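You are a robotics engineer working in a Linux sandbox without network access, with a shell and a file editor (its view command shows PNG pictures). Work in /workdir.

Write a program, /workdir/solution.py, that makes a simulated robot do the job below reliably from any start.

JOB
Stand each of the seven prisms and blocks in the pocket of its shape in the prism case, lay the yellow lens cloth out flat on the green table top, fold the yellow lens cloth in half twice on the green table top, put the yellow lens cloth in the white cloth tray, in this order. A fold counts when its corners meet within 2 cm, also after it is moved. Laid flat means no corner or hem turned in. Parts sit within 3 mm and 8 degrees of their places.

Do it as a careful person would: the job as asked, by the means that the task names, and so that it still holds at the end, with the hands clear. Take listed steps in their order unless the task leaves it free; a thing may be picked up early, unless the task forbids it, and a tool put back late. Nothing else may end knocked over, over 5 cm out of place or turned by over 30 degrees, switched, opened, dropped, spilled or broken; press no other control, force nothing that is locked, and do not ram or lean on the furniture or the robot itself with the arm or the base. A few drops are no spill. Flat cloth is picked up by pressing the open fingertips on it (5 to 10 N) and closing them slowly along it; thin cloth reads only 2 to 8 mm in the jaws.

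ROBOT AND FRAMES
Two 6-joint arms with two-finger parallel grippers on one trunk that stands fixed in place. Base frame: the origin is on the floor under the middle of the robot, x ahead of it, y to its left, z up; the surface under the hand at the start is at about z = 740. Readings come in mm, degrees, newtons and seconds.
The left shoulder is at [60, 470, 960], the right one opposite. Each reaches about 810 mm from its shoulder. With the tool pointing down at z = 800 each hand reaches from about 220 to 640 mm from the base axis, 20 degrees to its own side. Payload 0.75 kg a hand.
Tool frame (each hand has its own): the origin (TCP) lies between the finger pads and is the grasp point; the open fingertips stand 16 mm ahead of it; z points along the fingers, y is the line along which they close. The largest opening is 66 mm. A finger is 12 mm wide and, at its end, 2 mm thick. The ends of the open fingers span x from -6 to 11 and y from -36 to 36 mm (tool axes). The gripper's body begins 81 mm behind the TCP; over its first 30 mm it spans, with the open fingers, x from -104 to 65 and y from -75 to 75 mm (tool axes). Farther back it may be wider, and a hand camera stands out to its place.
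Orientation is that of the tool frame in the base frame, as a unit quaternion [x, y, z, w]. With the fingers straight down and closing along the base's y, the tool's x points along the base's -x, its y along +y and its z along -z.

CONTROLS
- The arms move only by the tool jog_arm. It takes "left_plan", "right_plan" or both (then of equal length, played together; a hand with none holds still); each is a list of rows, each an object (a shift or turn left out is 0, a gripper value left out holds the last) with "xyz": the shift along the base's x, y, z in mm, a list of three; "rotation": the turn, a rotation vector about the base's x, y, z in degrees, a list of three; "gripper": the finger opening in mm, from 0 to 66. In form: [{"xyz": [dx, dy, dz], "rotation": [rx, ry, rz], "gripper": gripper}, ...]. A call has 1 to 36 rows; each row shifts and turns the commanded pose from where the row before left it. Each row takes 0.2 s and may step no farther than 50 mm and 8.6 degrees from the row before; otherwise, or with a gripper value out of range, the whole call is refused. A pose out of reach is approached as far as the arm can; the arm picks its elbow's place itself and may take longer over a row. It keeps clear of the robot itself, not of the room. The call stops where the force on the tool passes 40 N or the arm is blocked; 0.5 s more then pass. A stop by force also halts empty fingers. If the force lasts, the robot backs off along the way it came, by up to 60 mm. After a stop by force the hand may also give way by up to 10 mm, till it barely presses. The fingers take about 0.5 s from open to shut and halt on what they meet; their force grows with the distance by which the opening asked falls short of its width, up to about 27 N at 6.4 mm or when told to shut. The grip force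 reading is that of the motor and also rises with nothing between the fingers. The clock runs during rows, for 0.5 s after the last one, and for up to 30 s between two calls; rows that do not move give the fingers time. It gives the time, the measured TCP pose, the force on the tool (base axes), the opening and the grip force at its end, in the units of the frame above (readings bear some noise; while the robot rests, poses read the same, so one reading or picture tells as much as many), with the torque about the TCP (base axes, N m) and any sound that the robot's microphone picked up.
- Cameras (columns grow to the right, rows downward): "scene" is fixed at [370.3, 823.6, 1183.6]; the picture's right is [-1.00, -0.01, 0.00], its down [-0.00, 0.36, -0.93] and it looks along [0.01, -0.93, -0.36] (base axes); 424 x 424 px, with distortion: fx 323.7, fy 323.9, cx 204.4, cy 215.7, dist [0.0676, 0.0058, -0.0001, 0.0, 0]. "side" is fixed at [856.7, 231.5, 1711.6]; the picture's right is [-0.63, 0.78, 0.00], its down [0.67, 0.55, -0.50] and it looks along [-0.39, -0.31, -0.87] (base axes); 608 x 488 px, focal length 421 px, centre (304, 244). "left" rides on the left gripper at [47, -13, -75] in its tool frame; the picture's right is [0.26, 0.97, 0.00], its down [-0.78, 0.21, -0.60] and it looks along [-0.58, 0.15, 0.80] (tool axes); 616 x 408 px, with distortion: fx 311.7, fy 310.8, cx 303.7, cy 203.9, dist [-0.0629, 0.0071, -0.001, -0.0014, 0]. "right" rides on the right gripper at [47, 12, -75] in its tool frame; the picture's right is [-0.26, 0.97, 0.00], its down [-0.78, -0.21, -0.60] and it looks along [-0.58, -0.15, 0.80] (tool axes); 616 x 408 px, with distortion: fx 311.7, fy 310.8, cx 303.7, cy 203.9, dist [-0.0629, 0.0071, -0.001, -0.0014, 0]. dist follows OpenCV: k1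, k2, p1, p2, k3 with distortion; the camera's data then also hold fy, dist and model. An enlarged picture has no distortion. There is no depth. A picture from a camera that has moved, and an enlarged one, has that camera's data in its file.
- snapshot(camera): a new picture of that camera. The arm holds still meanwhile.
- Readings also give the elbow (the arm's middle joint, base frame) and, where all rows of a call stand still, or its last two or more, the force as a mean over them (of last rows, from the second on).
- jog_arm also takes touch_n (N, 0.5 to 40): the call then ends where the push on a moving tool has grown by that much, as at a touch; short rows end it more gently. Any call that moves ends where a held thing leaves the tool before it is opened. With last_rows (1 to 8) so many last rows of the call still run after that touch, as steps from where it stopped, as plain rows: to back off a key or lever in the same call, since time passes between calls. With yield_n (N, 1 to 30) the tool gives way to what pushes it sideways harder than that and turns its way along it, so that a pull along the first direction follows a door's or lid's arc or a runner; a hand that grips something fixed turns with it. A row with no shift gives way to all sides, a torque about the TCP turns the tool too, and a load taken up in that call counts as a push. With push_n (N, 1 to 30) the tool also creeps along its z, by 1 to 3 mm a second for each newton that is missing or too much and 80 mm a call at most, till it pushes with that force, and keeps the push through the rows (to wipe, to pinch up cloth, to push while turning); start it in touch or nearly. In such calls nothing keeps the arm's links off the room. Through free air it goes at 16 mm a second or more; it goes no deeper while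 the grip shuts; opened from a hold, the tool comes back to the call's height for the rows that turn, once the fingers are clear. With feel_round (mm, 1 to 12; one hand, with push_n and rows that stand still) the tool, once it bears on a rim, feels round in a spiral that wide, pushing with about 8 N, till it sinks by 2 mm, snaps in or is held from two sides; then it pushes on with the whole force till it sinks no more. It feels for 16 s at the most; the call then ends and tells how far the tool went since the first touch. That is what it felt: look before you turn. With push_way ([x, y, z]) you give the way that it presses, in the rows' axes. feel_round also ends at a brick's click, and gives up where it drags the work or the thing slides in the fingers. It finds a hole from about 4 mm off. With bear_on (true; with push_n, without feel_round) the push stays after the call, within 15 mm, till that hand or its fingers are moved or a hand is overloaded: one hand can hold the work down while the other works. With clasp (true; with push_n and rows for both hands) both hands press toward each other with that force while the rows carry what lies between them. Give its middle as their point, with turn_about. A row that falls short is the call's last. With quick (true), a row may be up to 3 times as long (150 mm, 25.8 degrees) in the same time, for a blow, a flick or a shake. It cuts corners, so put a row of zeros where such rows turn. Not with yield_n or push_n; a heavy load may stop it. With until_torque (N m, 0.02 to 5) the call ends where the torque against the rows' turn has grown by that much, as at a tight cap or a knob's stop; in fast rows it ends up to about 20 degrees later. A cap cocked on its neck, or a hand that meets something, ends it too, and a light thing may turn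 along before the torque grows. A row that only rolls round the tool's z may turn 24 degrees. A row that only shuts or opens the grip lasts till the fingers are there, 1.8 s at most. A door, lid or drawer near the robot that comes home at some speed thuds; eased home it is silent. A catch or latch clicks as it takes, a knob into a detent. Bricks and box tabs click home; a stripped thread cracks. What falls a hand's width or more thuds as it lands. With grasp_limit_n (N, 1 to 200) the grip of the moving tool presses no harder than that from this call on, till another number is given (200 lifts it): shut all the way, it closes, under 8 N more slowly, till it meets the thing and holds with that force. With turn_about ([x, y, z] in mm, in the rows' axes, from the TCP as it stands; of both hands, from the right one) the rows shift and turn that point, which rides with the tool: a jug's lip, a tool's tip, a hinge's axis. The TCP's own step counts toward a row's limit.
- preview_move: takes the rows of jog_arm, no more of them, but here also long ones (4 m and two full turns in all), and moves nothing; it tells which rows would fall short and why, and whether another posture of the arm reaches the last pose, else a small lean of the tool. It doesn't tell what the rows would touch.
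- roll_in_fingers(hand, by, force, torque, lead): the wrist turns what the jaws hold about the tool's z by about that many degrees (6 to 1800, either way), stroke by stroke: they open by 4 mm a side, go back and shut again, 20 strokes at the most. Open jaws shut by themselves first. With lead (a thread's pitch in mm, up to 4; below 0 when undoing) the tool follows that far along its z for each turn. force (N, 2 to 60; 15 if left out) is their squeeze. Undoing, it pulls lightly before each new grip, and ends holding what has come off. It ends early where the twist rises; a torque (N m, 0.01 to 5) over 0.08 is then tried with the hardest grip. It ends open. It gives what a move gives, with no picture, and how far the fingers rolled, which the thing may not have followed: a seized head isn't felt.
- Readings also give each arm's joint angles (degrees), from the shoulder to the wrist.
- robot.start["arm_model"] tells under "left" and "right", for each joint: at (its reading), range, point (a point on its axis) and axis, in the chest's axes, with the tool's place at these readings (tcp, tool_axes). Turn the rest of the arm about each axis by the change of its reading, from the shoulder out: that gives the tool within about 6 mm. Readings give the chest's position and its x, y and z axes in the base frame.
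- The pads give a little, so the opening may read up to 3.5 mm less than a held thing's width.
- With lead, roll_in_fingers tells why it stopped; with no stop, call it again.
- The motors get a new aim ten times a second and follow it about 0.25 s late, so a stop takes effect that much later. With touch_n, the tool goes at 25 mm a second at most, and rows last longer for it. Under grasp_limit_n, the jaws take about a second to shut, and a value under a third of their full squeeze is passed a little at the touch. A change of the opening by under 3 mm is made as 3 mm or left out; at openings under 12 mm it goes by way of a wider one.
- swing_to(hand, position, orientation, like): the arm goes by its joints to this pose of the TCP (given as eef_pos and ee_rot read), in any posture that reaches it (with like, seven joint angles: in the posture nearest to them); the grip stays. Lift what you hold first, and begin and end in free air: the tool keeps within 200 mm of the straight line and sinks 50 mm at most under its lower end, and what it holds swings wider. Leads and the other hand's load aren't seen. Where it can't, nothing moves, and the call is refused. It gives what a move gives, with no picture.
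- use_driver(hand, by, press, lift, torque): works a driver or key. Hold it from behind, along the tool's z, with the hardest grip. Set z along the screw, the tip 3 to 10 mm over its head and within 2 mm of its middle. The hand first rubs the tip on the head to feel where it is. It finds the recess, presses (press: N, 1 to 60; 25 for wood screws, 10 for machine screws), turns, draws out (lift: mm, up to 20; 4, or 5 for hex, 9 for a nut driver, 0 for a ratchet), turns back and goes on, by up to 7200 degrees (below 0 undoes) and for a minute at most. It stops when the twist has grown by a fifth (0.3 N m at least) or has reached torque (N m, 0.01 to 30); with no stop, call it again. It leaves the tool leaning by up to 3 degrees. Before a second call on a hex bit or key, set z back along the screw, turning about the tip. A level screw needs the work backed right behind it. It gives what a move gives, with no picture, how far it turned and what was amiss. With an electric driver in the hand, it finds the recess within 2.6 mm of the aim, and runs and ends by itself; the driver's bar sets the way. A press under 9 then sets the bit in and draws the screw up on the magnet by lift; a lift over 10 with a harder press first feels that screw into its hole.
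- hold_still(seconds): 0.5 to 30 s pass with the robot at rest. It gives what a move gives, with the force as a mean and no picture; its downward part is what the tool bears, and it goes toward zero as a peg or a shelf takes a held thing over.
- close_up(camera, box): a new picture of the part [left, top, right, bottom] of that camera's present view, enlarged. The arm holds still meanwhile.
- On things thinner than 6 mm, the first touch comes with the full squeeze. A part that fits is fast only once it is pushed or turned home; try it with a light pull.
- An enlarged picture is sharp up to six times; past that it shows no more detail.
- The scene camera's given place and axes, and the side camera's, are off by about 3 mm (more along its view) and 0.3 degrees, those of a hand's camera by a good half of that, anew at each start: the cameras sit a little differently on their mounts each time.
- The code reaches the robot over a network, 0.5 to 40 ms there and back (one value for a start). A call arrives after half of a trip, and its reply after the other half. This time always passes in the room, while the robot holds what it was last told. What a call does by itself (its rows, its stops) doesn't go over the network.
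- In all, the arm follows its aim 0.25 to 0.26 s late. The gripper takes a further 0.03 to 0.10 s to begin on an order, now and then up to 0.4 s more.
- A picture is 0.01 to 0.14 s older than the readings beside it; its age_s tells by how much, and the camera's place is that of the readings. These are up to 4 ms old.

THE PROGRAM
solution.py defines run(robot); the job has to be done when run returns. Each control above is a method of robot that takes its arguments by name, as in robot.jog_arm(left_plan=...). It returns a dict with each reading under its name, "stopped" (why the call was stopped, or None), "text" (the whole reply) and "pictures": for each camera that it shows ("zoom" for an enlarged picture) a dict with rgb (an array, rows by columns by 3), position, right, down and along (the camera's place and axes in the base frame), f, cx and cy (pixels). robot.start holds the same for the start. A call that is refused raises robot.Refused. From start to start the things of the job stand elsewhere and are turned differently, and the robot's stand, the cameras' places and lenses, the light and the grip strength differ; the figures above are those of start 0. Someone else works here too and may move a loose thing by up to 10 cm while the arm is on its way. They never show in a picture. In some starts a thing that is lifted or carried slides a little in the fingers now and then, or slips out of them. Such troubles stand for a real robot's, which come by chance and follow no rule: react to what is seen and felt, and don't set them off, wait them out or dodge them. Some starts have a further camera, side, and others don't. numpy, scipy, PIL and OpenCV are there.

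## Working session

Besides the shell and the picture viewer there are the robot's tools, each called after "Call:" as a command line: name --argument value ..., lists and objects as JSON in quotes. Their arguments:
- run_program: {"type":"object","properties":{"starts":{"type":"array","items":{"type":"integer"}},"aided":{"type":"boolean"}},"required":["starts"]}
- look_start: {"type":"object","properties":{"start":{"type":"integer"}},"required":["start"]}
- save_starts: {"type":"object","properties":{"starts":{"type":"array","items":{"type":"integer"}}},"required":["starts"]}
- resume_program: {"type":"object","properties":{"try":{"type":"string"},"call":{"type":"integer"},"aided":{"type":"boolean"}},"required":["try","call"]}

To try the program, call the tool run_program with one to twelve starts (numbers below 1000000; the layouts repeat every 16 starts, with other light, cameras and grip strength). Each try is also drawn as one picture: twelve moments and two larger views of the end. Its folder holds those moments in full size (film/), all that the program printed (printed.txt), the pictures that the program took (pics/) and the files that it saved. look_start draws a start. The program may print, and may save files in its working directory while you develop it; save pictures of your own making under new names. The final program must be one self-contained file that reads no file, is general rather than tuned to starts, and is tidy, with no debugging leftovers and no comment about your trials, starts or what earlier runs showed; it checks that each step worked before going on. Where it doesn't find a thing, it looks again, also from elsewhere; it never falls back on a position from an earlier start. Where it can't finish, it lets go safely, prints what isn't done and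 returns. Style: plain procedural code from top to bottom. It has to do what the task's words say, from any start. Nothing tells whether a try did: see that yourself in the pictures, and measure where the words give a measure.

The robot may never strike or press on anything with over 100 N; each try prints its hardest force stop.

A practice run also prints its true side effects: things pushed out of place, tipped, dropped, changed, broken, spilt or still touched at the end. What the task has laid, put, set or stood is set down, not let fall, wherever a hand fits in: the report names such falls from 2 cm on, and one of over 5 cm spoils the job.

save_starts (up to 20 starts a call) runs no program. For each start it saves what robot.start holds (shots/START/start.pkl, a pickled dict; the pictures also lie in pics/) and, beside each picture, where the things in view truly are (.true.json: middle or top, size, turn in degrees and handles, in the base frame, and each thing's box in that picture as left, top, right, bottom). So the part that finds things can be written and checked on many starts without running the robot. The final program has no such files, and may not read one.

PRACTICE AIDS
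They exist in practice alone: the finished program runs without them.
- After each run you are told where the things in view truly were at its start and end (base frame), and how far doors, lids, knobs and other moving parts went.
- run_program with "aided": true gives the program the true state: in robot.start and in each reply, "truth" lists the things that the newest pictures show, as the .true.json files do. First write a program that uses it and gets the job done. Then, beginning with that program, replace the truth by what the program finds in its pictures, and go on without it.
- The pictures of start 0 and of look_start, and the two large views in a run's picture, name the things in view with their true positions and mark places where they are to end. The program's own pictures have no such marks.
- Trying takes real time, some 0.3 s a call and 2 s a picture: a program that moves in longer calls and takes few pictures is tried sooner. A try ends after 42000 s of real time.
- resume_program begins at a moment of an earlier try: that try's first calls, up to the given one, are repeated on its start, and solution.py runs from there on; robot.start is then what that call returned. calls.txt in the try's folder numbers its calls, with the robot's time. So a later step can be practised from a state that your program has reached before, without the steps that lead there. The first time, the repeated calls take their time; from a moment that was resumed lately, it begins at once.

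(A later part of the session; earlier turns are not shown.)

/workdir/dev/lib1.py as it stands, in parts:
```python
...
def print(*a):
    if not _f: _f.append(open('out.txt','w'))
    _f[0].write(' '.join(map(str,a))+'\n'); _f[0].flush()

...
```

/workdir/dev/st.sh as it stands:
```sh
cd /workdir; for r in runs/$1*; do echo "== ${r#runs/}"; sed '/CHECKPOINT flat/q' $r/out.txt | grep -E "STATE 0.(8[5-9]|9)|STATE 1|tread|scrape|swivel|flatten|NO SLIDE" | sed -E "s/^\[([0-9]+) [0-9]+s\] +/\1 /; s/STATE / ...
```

```bash
cd /workdir && dev/st.sh 097 | cut -c1-130 | head -90
```

```text
== 097_start32
166 0.92 t18  | d 4 z 1 s 2 b 6 | d69 z 1 s29 b45 | d 7 z 7 s10 b 5 | d 5 z16 s-7 b 0 [271 290 284 276] [ 401 -174] -6
T 178 0.94 t13  | d 5 z 1 s 3 b 6 | d68 z 1 s27 b25 | d 4 z 2 s 6 b 3 | d 8 z11 s-6 b 2 [272 292 284 280] [ 397 -170] -4
178 tread {'right': (42, 0)}
190 0.95 t10  | d 6 z 1 s 2 b 4 | d67 z 1 s27 b25 | d 6 z 2 s 6 b 3 | d 5 z 2 s 1 b10 [271 291 291 283] [ 399 -170] -4
ns scrape 207 0.96 t10  | d 9 z 1 s 4 b 6 | d64 z 1 s29 b56 | d 4 z 1 s 4 b 0 | d 8 z 2 s 1 b11 [277 292 291 283] [ 399 -187] 0
T 220 0.97 t9  | d 5 z 1 s 2 b 3 | d66 z 1 s29 b57 | d 4 z 1 s 5 b 0 | d 7 z 2 s 0 b11 [279 294 286 280] [ 394 -183] 1
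swivel 237 0.95 t10  | d 5 z 2 s 3 b13 | d 6 z 1 s 5 b 5 | d57 z 1 s30 b65 | d 7 z 1 s 6 b12 [284 283 286 284] [ 398 -179] -2
ns scrape 253 0.98 t11  | d 8 z 2 s 4 b11 | d 5 z 1 s 5 b 8 | d 3 z 1 s 5 b 2 | d 9 z 1 s 4 b10 [290 290 290 284] [ 396 -187] 1
T 266 0.98 t8  | d 5 z 2 s 2 b10 | d 4 z 1 s 4 b 5 | d 4 z 1 s 6 b 3 | d 9 z 1 s 4 b11 [289 291 288 281] [ 395 -188] 0
266 flatten True
== 097_start33
130 0.89 t24  | d31 z 9 s-12 b 1 | d14 z11 s13 b22 | d 7 z13 s 8 b 6 | d11 z 7 s 6 b 6 [263 282 298 258] [442  10] -8
147 0.94 t25  | d 4 z 3 s 6 b10 | d 5 z13 s13 b19 | d 2 z25 s 3 b 5 | d10 z 7 s 5 b 6 [283 276 279 293] [428  10] 2
T 159 0.97 t10  | d 4 z 3 s 6 b10 | d 7 z 7 s 8 b15 | d 5 z 1 s 0 b 2 | d 8 z 7 s 1 b 5 [284 290 292 288] [424   9] 3
T 172 0.98 t8  | d 7 z 3 s 1 b 2 | d 6 z 7 s 7 b11 | d 1 z 1 s 0 b-1 | d 3 z 4 s 3 b 4 [286 293 294 283] [425   8] 3
scrape 189 1.00 t7  | d 3 z 4 s 1 b 5 | d 6 z 7 s 6 b10 | d 3 z 1 s 0 b 4 | d 7 z 4 s 3 b 5 [284 292 294 291] [429  -3] 1
T 202 1.00 t8  | d 5 z 4 s 1 b 1 | d 6 z 6 s 5 b10 | d 5 z 1 s 6 b 4 | d 6 z 4 s 3 b 1 [285 293 295 287] [428  -2] 1
202 flatten True
== 097_start34
117 0.97 t20  | d 7 z20 s-5 b 0 | d17 z 8 s14 b21 | d 3 z 1 s 7 b 8 | d11 z 1 s 5 b18 [286 292 293 278] [ 400 -148] -2
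T 130 0.98 t18  | d 5 z18 s-5 b 3 | d 2 z 8 s 6 b12 | d 3 z 2 s 4 b 3 | d13 z 1 s 6 b17 [288 294 293 283] [ 400 -147] -3
T 143 0.99 t8  | d 5 z 5 s-2 b 2 | d 2 z 8 s 6 b 9 | d 4 z 2 s 4 b 2 | d 4 z 1 s 3 b13 [288 294 293 284] [ 402 -148] -2
swivel 160 0.99 t7  | d 5 z 7 s 2 b 2 | d 3 z 1 s 4 b 2 | d 1 z 1 s 4 b 8 | d 4 z 6 s-2 b 0 [289 293 289 289] [ 388 -153] -4
160 flatten True
== 097_start35
122 0.97 t13  | d 8 z13 s 2 b 2 | d 2 z 1 s 3 b 7 | d 4 z 1 s 6 b 0 | d13 z 1 s 9 b21 [284 285 292 291] [429 -12] 2
T 135 0.97 t12  | d 9 z12 s 4 b 4 | d 2 z 1 s 1 b 3 | d 2 z 1 s 3 b 1 | d12 z 1 s10 b21 [287 286 290 293] [431 -10] 2
T 148 0.98 t6  | d 7 z 6 s 2 b 0 | d 1 z 1 s 2 b 3 | d 4 z 1 s 5 b 1 | d 1 z 1 s 7 b14 [287 291 292 288] [435 -12] 3
swivel 164 0.98 t8  | d 6 z 1 s 1 b 5 | d 7 z 1 s 6 b 0 | d 7 z 1 s 7 b12 | d 6 z 6 s 2 b 0 [291 291 290 279] [421  -5] -3
ns scrape 180 0.98 t8  | d 9 z 1 s 1 b 2 | d 3 z 1 s 5 b 0 | d 6 z 1 s 6 b10 | d 4 z 6 s 1 b 0 [288 293 292 284] [429  -3] 0
T 193 0.98 t9  | d 8 z 1 s 0 b 3 | d 3 z 1 s 3 b 1 | d 3 z 1 s 4 b 6 | d 4 z 6 s 1 b 0 [290 292 291 284] [429  -1] 0
193 flatten True
== 097_start37
131 0.96 t11  | d 6 z 1 s 4 b-1 | d13 z 1 s 7 b17 | d18 z10 s18 b21 | d 5 z 4 s 1 b 3 [287 286 286 291] [423 -13] 1
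T 144 0.97 t9  | d 8 z 1 s 4 b 3 | d 9 z 1 s 7 b14 | d10 z 6 s10 b 6 | d 7 z 4 s 0 b 3 [292 297 285 285] [418 -10] 1
T 157 0.97 t8  | d 6 z 1 s 4 b 2 | d 9 z 1 s 6 b14 | d10 z 6 s 8 b 4 | d 6 z 4 s 0 b 0 [290 294 288 286] [419 -11] 1
ns scrape 174 0.98 t8  | d 7 z 1 s 4 b 2 | d 8 z 1 s 5 b 8 | d 9 z 6 s 9 b 4 | d 7 z 4 s 0 b 1 [292 294 290 288] [428 -12] 1
T 187 1.00 t8  | d 7 z 1 s 4 b 3 | d 9 z 1 s 5 b10 | d 8 z 6 s 8 b 1 | d 7 z 4 s 0 b 2 [294 296 286 288] [423  -5] 2
187 flatten True
== 097_start38
84 0.94 t27  | d 5 z 2 s 1 b 1 | d28 z 1 s15 b26 | d12 z20 s17 b 3 | d 9 z 1 s 2 b 1 [293 282 274 281] [395 -20] -4
T 97 0.97 t10  | d 6 z 2 s 1 b-1 | d21 z 1 s11 b22 | d 5 z 6 s 6 b 5 | d10 z 1 s 3 b 6 [293 293 281 278] [393 -20] -4
T 110 0.97 t9  | d 1 z 3 s 2 b 0 | d21 z 1 s10 b22 | d 5 z 6 s 6 b 3 | d 8 z 1 s 3 b 6 [294 290 279 281] [394 -20] -4
scrape 127 0.97 t7  | d 2 z 3 s 2 b 3 | d 1 z 1 s 2 b 1 | d 3 z 4 s 8 b 5 | d10 z 1 s 4 b 7 [289 292 284 285] [431   1] 0
T 140 0.97 t9  | d 2 z 3 s 3 b 5 | d 2 z 1 s 3 b 6 | d 4 z 5 s 8 b 3 | d 9 z 1 s 4 b 7 [290 292 283 284] [433   1] 0
140 flatten True
== 097_start39
144 0.93 t15  | d28 z 1 s18 b34 | d 3 z 5 s 5 b 8 | d11 z 9 s 5 b 5 | d 3 z 1 s 2 b-1 [271 278 286 290] [395 -80] 4
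T 157 0.96 t14  | d27 z 1 s15 b32 | d 4 z 4 s 3 b 4 | d 9 z 4 s 4 b 5 | d 5 z 1 s 3 b 3 [279 288 286 288] [393 -81] 4
T 170 0.98 t9  | d25 z 1 s16 b32 | d 4 z 5 s 4 b 4 | d 9 z 4 s 3 b 5 | d 3 z 1 s 3 b 3 [285 289 285 290] [394 -79] 5
swivel 187 0.95 t15  | d 6 z 1 s 4 b 6 | d18 z 1 s13 b26 | d 6 z 6 s 3 b 0 | d 8 z 4 s 4 b 5 [286 273 289 286] [394 -83] 3
scrape 204 0.98 t10  | d 1 z 1 s 6 b 0 | d 2 z 1 s 8 b12 | d 4 z 6 s 3 b 2 | d 3 z 4 s 1 b 1 [290 285 290 290] [397 -82] 0
T 217 0.99 t7  | d 2 z 1 s 4 b 1 | d 2 z 1 s 6 b 6 | d 6 z 4 s 2 b 1 | d 3 z 4 s 0 b 0 [289 292 288 286] [398 -82] 1
217 flatten True
== 097_start40
106 0.85 t18  | d74 z 1 s22 b 7 | d 4 z 5 s 4 b 3 | d 6 z 1 s10 b 7 | d86 z 1 s33 b81 [275 296 269 256] [475 -24] 23
125 0.94 t20  | d18 z 0 s 4 b 9 | d 2 z 4 s 2 b 4 | d 7 z 1 s12 b 8 | d42 z 1 s 8 b 9 [290 296 280 270] [425  -8] 0
T 138 0.95 t21  | d18 z 0 s 2 b 9 | d 1 z 5 s 4 b 6 | d 7 z 1 s 8 b 1 | d44 z 1 s 9 b 9 [288 299 284 267] [424  -9] -1
T 151 0.97 t8  | d 7 z 1 s 5 b10 | d 2 z 5 s 3 b 6 | d 3 z 1 s 7 b 2 | d 7 z 1 s-1 b 2 [292 293 280 278] [427  -9] -1
151 flatten True
== 097_start41
150 0.91 t20  | d 2 z 1 s 4 b 4 | d16 z 0 s 0 b 2 | d 4 z15 s 7 b16 | d 5 z 9 s 5 b 8 [276 282 278 279] [377  21] 18
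T 163 0.91 t19  | d 5 z 1 s-2 b 3 | d12 z-25 s10 b 5 | d 6 z 7 s 0 b 0 | d 5 z 8 s 3 b 4 [268 291 285 271] [368  35] 13
T 176 0.92 t18  | d 5 z 1 s 3 b 6 | d12 z-25 s12 b 8 | d 4 z 7 s 2 b 4 | d 5 z 1 s 6 b 1 [271 292 287 268] [368  35] 14
scrape 193 0.97 t11  | d 6 z 1 s 2 b 6 | d11 z 2 s 4 b 3 | d 4 z 7 s 4 b 2 | d12 z 1 s 2 b 1 [288 297 284 277] [424   5] 2
T 206 0.97 t10  | d 6 z 1 s 4 b 7 | d 9 z 1 s 7 b 4 | d 1 z 6 s 5 b10 | d 8 z 1 s 2 b 1 [285 295 286 279] [427   4] 3
206 flatten True
== 097_start42
108 0.95 t22  | d 8 z22 s-2 b 0 | d 2 z 1 s 5 b 9 | d 6 z18 s 7 b 0 | d10 z15 s-3 b 1 [284 286 293 283] [431  -3] -2
T 121 0.97 t20  | d 7 z20 s-2 b-1 | d 5 z 1 s 3 b 5 | d 3 z 4 s 2 b 0 | d11 z15 s-4 b 2 [281 288 294 283] [431  -5] -1
T 134 0.97 t8  | d 9 z 5 s 1 b 0 | d 5 z 1 s 3 b 4 | d 4 z 4 s 3 b 1 | d 7 z 1 s 3 b11 [279 291 295 282] [435  -6] 0
134 flatten True
== 097_start46
202 0.94 t14  | d22 z 1 s 6 b10 | d11 z 1 s13 b25 | d 1 z 8 s 4 b-1 | d 3 z 1 s 5 b11 [280 286 285 285] [ 425 -110] 2
T 215 0.96 t15  | d24 z 1 s 6 b10 | d11 z 1 s11 b19 | d 3 z 5 s 4 b 2 | d 3 z 1 s 4 b11 [284 294 288 283] [ 423 -109] 2
T 228 0.96 t14  | d16 z 1 s 4 b 3 | d 8 z 1 s 9 b19 | d 4 z 5 s 4 b 1 | d 6 z 1 s 4 b10 [278 291 288 283] [ 425 -108] 3
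228 scrape False
228 flatten False
231 0.96 t14  | d15 z 1 s 4 b 3 | d 8 z 1 s 9 b20 | d 3 z 5 s 3 b 0 | d 4 z 1 s 4 b 7 [278 290 287 283] [ 425 -107] 3
250 0.95 t15  | d12 z 1 s 8 b15 | d 8 z 1 s10 b22 | d 3 z 6 s 3 b 2 | d12 z 1 s 7 b18 [269 291 293 288] [434 -99] -3
T 263 0.95 t15  | d11 z 1 s 6 b12 | d 1 z 3 s 4 b 8 | d 4 z 4 s 3 b 3 | d11 z 1 s 6 b16 [270 292 294 286] [433 -99] -3
T 276 0.97 t15  | d11 z 1 s 2 b 7 | d 1 z 3 s 5 b 8 | d 4 z 5 s 3 b 1 | d 6 z 1 s 8 b13 [271 291 293 289] [436 -99] -3
276 scrape False
276 flatten False
279 0.97 t15  | d12 z 1 s 3 b 7 | d 1 z 3 s 5 b10 | d 4 z 5 s 2 b 1 | d 6 z 1 s 9 b15 [273 289 294 291] [437 -99] -3
298 0.95 t15  | d 3 z 2 s 3 b 3 | d 7 z 8 s11 b21 | d 5 z 7 s 5 b-5 | d 6 z 1 s 8 b13 [281 288 287 290] [ 425 -108] -1
T 311 0.97 t14  | d 3 z 2 s 4 b 3 | d 2 z 4 s 4 b10 | d 3 z 4 s 1 b-1 | d 4 z 1 s 6 b15 [283 288 289 291] [ 424 -106] -1
T 324 0.98 t9  | d 3 z 2 s 3 b 3 | d 1 z 4 s 5 b 8 | d 1 z 5 s 2 b 0 | d 2 z 1 s 4 b11 [287 290 288 289] [ 425 -107] 0
324 flatten True
```

```bash
cd /workdir && sed -n 1,205p src/10_arm.py; cat dev/dry.py dev/_blob.py | cut -c1-200; cat dev/trace.py
```

```text
"""Stand seven prisms in their case, then spread a lens cloth, fold it twice and put it in its tray.

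All lengths are in mm and all angles in degrees. A pose is a pair (position, rotation matrix).
"""
import itertools

import cv2
import numpy as np
from scipy import ndimage
from scipy.optimize import least_squares, linear_sum_assignment
from scipy.spatial import cKDTree
from scipy.spatial.transform import Rotation

HANDS = ("left", "right")
TABLE_Z = 740.0
UP = np.array([0.0, 0.0, 1.0])

# What the program knows at the moment: the robot, its last readings, and a record for each arm.
world = {}


# ---------------------------------------------------------------- geometry

def unit(v):
    v = np.asarray(v, float)
    return v / (np.linalg.norm(v, axis=-1, keepdims=True) + 1e-12)


def turn(axis, angle):
    """Rotation matrix about the base axis 0, 1 or 2."""
    c, s = np.cos(np.radians(angle)), np.sin(np.radians(angle))
    i, j = (axis + 1) % 3, (axis + 2) % 3
    R = np.eye(3)
    R[i, i] = R[j, j] = c
    R[j, i], R[i, j] = s, -s
    return R


def to_matrix(rotvec):
    return cv2.Rodrigues(np.radians(np.asarray(rotvec, float)))[0]


def to_rotvec(R):
    return Rotation.from_matrix(R).as_rotvec(degrees=True)


def heading(v):
    return float(np.degrees(np.arctan2(v[1], v[0])))


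def bearing(angle):
    return np.array([np.cos(np.radians(angle)), np.sin(np.radians(angle)), 0.0])


def wrap(angle, period=360.0):
    return (angle + period / 2) % period - period / 2


def lifted(xy, z):
    return np.array([xy[0], xy[1], z], float)


def pointing(yaw, lean=0.0):
    """Fingers down, leaning by `lean` toward the heading `yaw`, and closing across that heading."""
    return turn(2, yaw) @ turn(1, 180.0 - lean)


def compose(a, b):
    return a[0] + a[1] @ b[0], a[1] @ b[1]


def inverse(a):
    return -a[1].T @ a[0], a[1].T


def apply(pose, points):
    return np.asarray(points, float) @ pose[1].T + pose[0]


def blend(a, b, t):
    return a[0] + t * (b[0] - a[0]), to_matrix(t * to_rotvec(b[1] @ a[1].T)) @ a[1]


def gap(a, b):
    """Distance and angle between two poses."""
    return float(np.linalg.norm(a[0] - b[0])), float(np.linalg.norm(to_rotvec(a[1] @ b[1].T)))


# ---------------------------------------------------------------- the arms' kinematics

UPPER_ARM, ELBOW_SET, FOREARM, HAND_LENGTH = 305.9, 11.22, 299.9, 199.8
JOINTS = [0, 1, 3, 4, 5, 6]
JOINT_LOW = np.array([-175.0, -104.0, 25.0, -175.0, -105.0, -175.0])
JOINT_HIGH = np.array([175.0, 70.0, 178.0, 175.0, 126.0, 175.0])
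SENSE = {"left": np.array([-1, 1, 1, -1, 1, -1.0]), "right": np.ones(6)}
TOOL_AXES = turn(1, 90.0)
USUAL_WRIST = np.array([0.0, 0.0, 0.0, 0.0, 90.0, 0.0])


def chain(hand, q):
    """Tool pose, elbow and wrist of the ideal arm at the joint angles q."""
    q = q * SENSE[hand]
    waist = turn(2, q[0])
    elbow = world[hand]["shoulder"] + waist @ turn(1, q[1] + ELBOW_SET)[:, 2] * UPPER_ARM
    forearm = waist @ turn(1, q[1] + q[2] - 90.0)
    wrist = elbow + forearm[:, 0] * FOREARM
    R = forearm @ turn(0, q[3]) @ turn(1, q[4]) @ turn(0, q[5]) @ TOOL_AXES
    return (wrist + R[:, 2] * HAND_LENGTH, R), elbow, wrist


def ideal_joints(hand, pose, near):
    """Joint angles of the ideal arm for a pose, with the wrist's posture nearest to `near`; None beyond reach."""
    d = pose[0] - pose[1][:, 2] * HAND_LENGTH - world[hand]["shoulder"]
    span, rise = np.linalg.norm(d), np.degrees(np.arctan2(d[2], np.hypot(d[0], d[1])))
    if not 60.0 < span < UPPER_ARM + FOREARM - 0.5:
        return None
    at_shoulder = np.degrees(np.arccos((UPPER_ARM ** 2 + span ** 2 - FOREARM ** 2) / (2 * UPPER_ARM * span)))
    at_wrist = np.degrees(np.arccos((FOREARM ** 2 + span ** 2 - UPPER_ARM ** 2) / (2 * FOREARM * span)))
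    waist, shoulder, pitch = heading(d), 90.0 - rise - at_shoulder - ELBOW_SET, at_wrist - rise
    W = (turn(2, waist) @ turn(1, pitch)).T @ pose[1] @ TOOL_AXES.T
    bend = np.degrees(np.arccos(np.clip(W[0, 0], -1, 1)))
    roll, spin = heading([-W[2, 0], W[1, 0]]), heading([W[0, 2], W[0, 1]])
    options = [np.array([waist, shoulder, pitch + 90.0 - shoulder, *w]) * SENSE[hand]
               for w in ((roll, bend, spin), (wrap(roll + 180.0), -bend, wrap(spin + 180.0)))]
    return min(options, key=lambda q: np.abs(q - near)[3:5].sum())


def gravity_load(hand, q):
    """Rough torque of the arm's weight on each joint, in N m."""
    (_, R), elbow, wrist = chain(hand, q)
    shoulder, waist = world[hand]["shoulder"], q[0] * SENSE[hand][0]
    out, along = bearing(waist), unit(wrist - elbow)
    hand_centre = wrist + 90.0 * R[:, 2] - 15.0 * R[:, 0]
    moment = np.cross(hand_centre - wrist, -UP) * 0.009
    pitch_axis = to_matrix(along * q[3] * SENSE[hand][3]) @ bearing(waist + 90.0)
    at_elbow = ((hand_centre - elbow) * 0.009 + (wrist - elbow) * 0.0035) @ out
    at_shoulder = at_elbow + (elbow - shoulder) @ out * 0.020
    return np.array([0.0, at_shoulder, at_elbow, moment @ along, moment @ pitch_axis, moment @ R[:, 2]]) * SENSE[hand]


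# The calibration of an arm: joint zeros, joint flex, shift and tilt of its foot, shift and tilt of its camera.
ZEROS, FLEX, FOOT_SHIFT, FOOT_TILT, LENS_SHIFT, LENS_TILT = (
    slice(0, 6), slice(6, 12), slice(12, 15), slice(15, 18), slice(18, 21), slice(21, 24))
CALIBRATION_SPREAD = np.array([1.0, 0.8, 0.8, 3.0, 2.0, 3.0] + [0.01, 0.06, 0.1, 0.5, 0.5, 0.01]
                              + [1.0] * 3 + [0.3] * 3 + [2.0] * 3 + [0.2] * 3)


def foot_pose(hand, calibration):
    R, shoulder = to_matrix(calibration[FOOT_TILT]), world[hand]["shoulder"]
    return shoulder - R @ shoulder + calibration[FOOT_SHIFT], R


def tool_at(hand, q, calibration=None, load=None):
    """Where the tool truly is when the joints read q."""
    c = world[hand]["calibration"] if calibration is None else calibration
    load = gravity_load(hand, q) if load is None else load
    return compose(foot_pose(hand, c), chain(hand, q + c[ZEROS] + c[FLEX] * load)[0])


def camera_mount(hand, calibration=None):
    c = world[hand]["calibration"] if calibration is None else calibration
    position, R = world[hand]["mount"]
    return position + c[LENS_SHIFT], to_matrix(c[LENS_TILT]) @ R


def joints_for(hand, pose, near=None, margin=2.0):
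    """Joint readings that truly bring the tool to a pose; None if it is out of reach."""
    c = world[hand]["calibration"]
    near = world[hand]["q"] if near is None else near
    q = ideal_joints(hand, compose(inverse(foot_pose(hand, c)), pose), near + c[ZEROS])
    if q is None:
        return None
    q = q - c[ZEROS] - c[FLEX] * gravity_load(hand, q - c[ZEROS])
    room = np.array([1.0, 1.0, 4.0, 3.0, 2.0, 3.0]) * margin
    return q if np.all((q > JOINT_LOW + room) & (q < JOINT_HIGH - room)) else None


def posture_for(hand, pose, margin=2.0):
    """Joints for a pose with the wrist bent the usual way and clear of its straight position; else None."""
    q = joints_for(hand, pose, USUAL_WRIST, margin)
    return q if q is not None and q[4] > 14.0 and abs(q[3]) < 110.0 else None


def tool(hand):
    return tool_at(hand, world[hand]["q"])


def opening(hand):
    return world["readings"][hand + "_opening"]


def read_joints(hand, readings):
    """Joint angles, sharpened with the finer readings of the elbow and the tool."""
    q = np.array(readings[hand + "_joint angles"], float)[JOINTS]
    R = Rotation.from_quat(readings[hand + "_ee_rot"]).as_matrix()

    def misfit(x):
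        (position, axes), elbow, _ = chain(hand, x)
        twist = axes @ R.T
        return np.r_[(x - q) / 0.04, (position - readings[hand + "_eef_pos"]) / 0.15,
                     (elbow - readings[hand + "_elbow"]) / 0.2, (twist - twist.T)[[2, 0, 1], [1, 2, 0]] / 0.0016]

    r = misfit(q)
    slope = np.array([(misfit(q + 0.01 * e) - r) / 0.01 for e in np.eye(6)]).T
    return q - np.linalg.lstsq(slope, r, rcond=None)[0]
exec(open('/workdir/dev/off.py').read())
def log(*a): print('    ',*a)
def probe(*a): pass
def checkpoint(*a): pass
def result(*a): pass
def follow(paths,grips=None,**o):
    for h,p in paths.items():
        world[h]['q']=np.array(p[-1])
        if grips and h in grips: world['readings'][h+'_opening']=grips[h][-1]
    return True
_st=straight_track
def straight_track(*a,**k):
    r=_st(*a,**k)
    if r is None: print('   !! no track',a[0],[p[0].round() for p in a[1]])
    return r
class Rob:
    def jog_arm(s,**k):
        for h in HANDS:
            rows=k.get(h+'_plan')
            if rows:
                assert len(rows)<=36; p,R=tool(h)
                for r in rows:
                    json.dumps(r); p=p+r.get('xyz',[0,0,0]); R=to_matrix(r.get('rotation',[0,0,0]))@R
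                    assert np.linalg.norm(r.get('rotation',0))<=8.6
                    if 'gripper' in r: world['readings'][h+'_opening']=max(r['gripper'],2.0)
                    q=joints_for(h,(p,R),margin=0)
                    if q is None: print('   !! rub out of reach',h,p); break
                    world[h]['q']=q
def take_readings(r,c=None): return r
def setup(run):
    L=load(run); world['robot']=Rob(); world['readings']={'left_opening':66.,'right_opening':66.}; world.setdefault('edge',230.)
    for h in HANDS: world[h]['q']=rest(h)
    return L
def sq(c,w=290.,d=290.): return rectangle((np.array(c,float),np.eye(3)),d,w)[:,:2]
BLOBS={(317.4, 140.4, 1138.9, 303.2, -154.2, 1143.6): 'eJzFfAk8lN/3v73FrgipSKRI9qVwr1KyJikiMhhbsi9R9hCmKCptQotUStlSch9LESqSkJIl+1bKUlK/GUMhfUav1//1/z4vLzNznvc595zzvO997rnPnQmgO/XdkGr80Mrf9In4NoDuVNuEx

def resume(robot):
    s=robot.start
    if 'left_eef_pos' not in s: s=robot.hold_still(seconds=0.5)
    key=np.r_[s['left_eef_pos'],s['right_eef_pos']]
    restore(robot,BLOBS[min(BLOBS,key=lambda k:np.abs(np.array(k)-key).sum())])
def _short(x):
    if isinstance(x,tuple) and len(x)==2 and isinstance(x[0],np.ndarray) and x[0].shape==(3,) and getattr(x[1],'shape',0)==(3,3):
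        return '<%s tilt%.0f yaw%.0f>'%(np.round(x[0],1).tolist(),np.degrees(np.arccos(np.clip(x[1][2,2],-1,1))),heading(x[1][:,0]))
    if isinstance(x,(tuple,list)): return '('+', '.join(_short(y) for y in x[:6])+')'
    if isinstance(x,dict): return 'view' if 'rgb' in x else '{'+', '.join(k[:6]+':'+_short(v) for k,v in x.items())+'}'
    if isinstance(x,np.ndarray): return str(np.round(x,1).tolist()) if x.size<13 else 'arr'+str(x.shape)
    if isinstance(x,(float,np.floating)): return '%.2f'%x
    return str(x)[:40]
_depth=[0]
def trace(*names,args=3):
    for n in names:
        def mk(n,f):
            def g(*a,**k):
                _depth[0]+=1
                try: r=f(*a,**k)
                finally: _depth[0]-=1
                log('  '*_depth[0]+n,_short(a[:args]),'->',_short(r),'open %.1f %.1f'%(opening('left'),opening('right')))
                return r
            return g
        globals()[n]=mk(n,globals()[n])
```

```bash
cd /workdir && grep -h "PINCH" runs/09[0-7]*/out.txt runs/08[5-9]*/out.txt runs/07*/out.txt | grep -E "corner 9 .* d[0-5] z[0-3] " | python3 -c "
import sys,re,collections
R=[]
for l in sys.stdin:
    m=re.search(r'off (-?\d+) lean (-?\d+) ang (\d+) r (\d+) k. d(\d+) z(-?\d+) open ([\d.]+) touch \[ *(-?\d+)\. +(-?\d+)\.\] pin \[ *(-?\d+)\. +(-?\d+)',l)
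    if m: R.append(list(map(float,m.groups())))
import numpy as np
R=np.array(R); print(len(R))
def s(name,m): 
    o=R[m,6]; print(name,len(o),'miss',(o<1).sum(),'1ply',((o>=1)&(o<1.85)).sum(),'2ply',((o>=1.85)&(o<2.35)).sum(),'more',(o>=2.35).sum(),'touch',R[m,7:9].mean(0).round(1),R[m,7:9].std(0).round(1),'pin',R[m,9:11].mean(0).round(1),R[m,9:11].std(0).round(1))
for l in sorted(set(R[:,1])): s('lean %d'%l,R[:,1]==l)
for l in (0,15,30,45): s('off %d'%l,abs(abs(R[:,0])-l)<3)
for a,b in((0,450),(450,550),(550,650),(650,800)): s('r %d'%a,(R[:,3]>=a)&(R[:,3]<b))
"
```

```text
103
lean -30 1 miss 0 1ply 0 2ply 0 more 1 touch [23.  9.] [0. 0.] pin [32.  5.] [0. 0.]
lean -15 9 miss 0 1ply 6 2ply 0 more 3 touch [22.4  5.8] [2.7 8.4] pin [24.   5.3] [5.1 8.1]
lean 0 22 miss 2 1ply 15 2ply 2 more 3 touch [24.  -1.8] [2.1 7.8] pin [23.7 -0.8] [3.8 7.7]
lean 15 61 miss 10 1ply 34 2ply 11 more 6 touch [24.5  0.2] [1.6 6. ] pin [21.1 -0.7] [5.7 8. ]
lean 30 8 miss 0 1ply 5 2ply 3 more 0 touch [24.   5.6] [2.6 5.7] pin [18.4  6.1] [ 4.7 10.4]
lean 40 1 miss 0 1ply 1 2ply 0 more 0 touch [24.  3.] [0. 0.] pin [18. 10.] [0. 0.]
lean 47 1 miss 0 1ply 1 2ply 0 more 0 touch [26. -9.] [0. 0.] pin [31. -3.] [0. 0.]
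off 0 38 miss 6 1ply 24 2ply 4 more 4 touch [25.1  0.2] [1.4 3.9] pin [20.4  0.5] [5.1 8.5]
off 15 22 miss 3 1ply 11 2ply 7 more 1 touch [24.5 -1.8] [1.9 5.3] pin [20.1 -1.4] [5.5 8. ]
off 30 18 miss 3 1ply 12 2ply 0 more 3 touch [24.3  1.7] [1.3 7.6] pin [25.4  1.4] [5.  7.2]
off 45 25 miss 0 1ply 15 2ply 5 more 5 touch [22.2  2.9] [ 2.  10.3] pin [23.   1.6] [5.  9.4]
r 0 23 miss 2 1ply 15 2ply 1 more 5 touch [23.3 -0.3] [2.5 9. ] pin [24.   0.1] [5.1 8.5]
r 450 25 miss 5 1ply 14 2ply 4 more 2 touch [25.   1.8] [1.5 5.5] pin [25.1  1.2] [4.2 5.8]
r 550 47 miss 5 1ply 27 2ply 9 more 6 touch [24.1  0. ] [1.5 6.4] pin [19.3 -0.7] [4.9 8.9]
r 650 8 miss 0 1ply 6 2ply 2 more 0 touch [24.2  4. ] [2.7 7.4] pin [20.2  6.6] [6.2 9.8]
```

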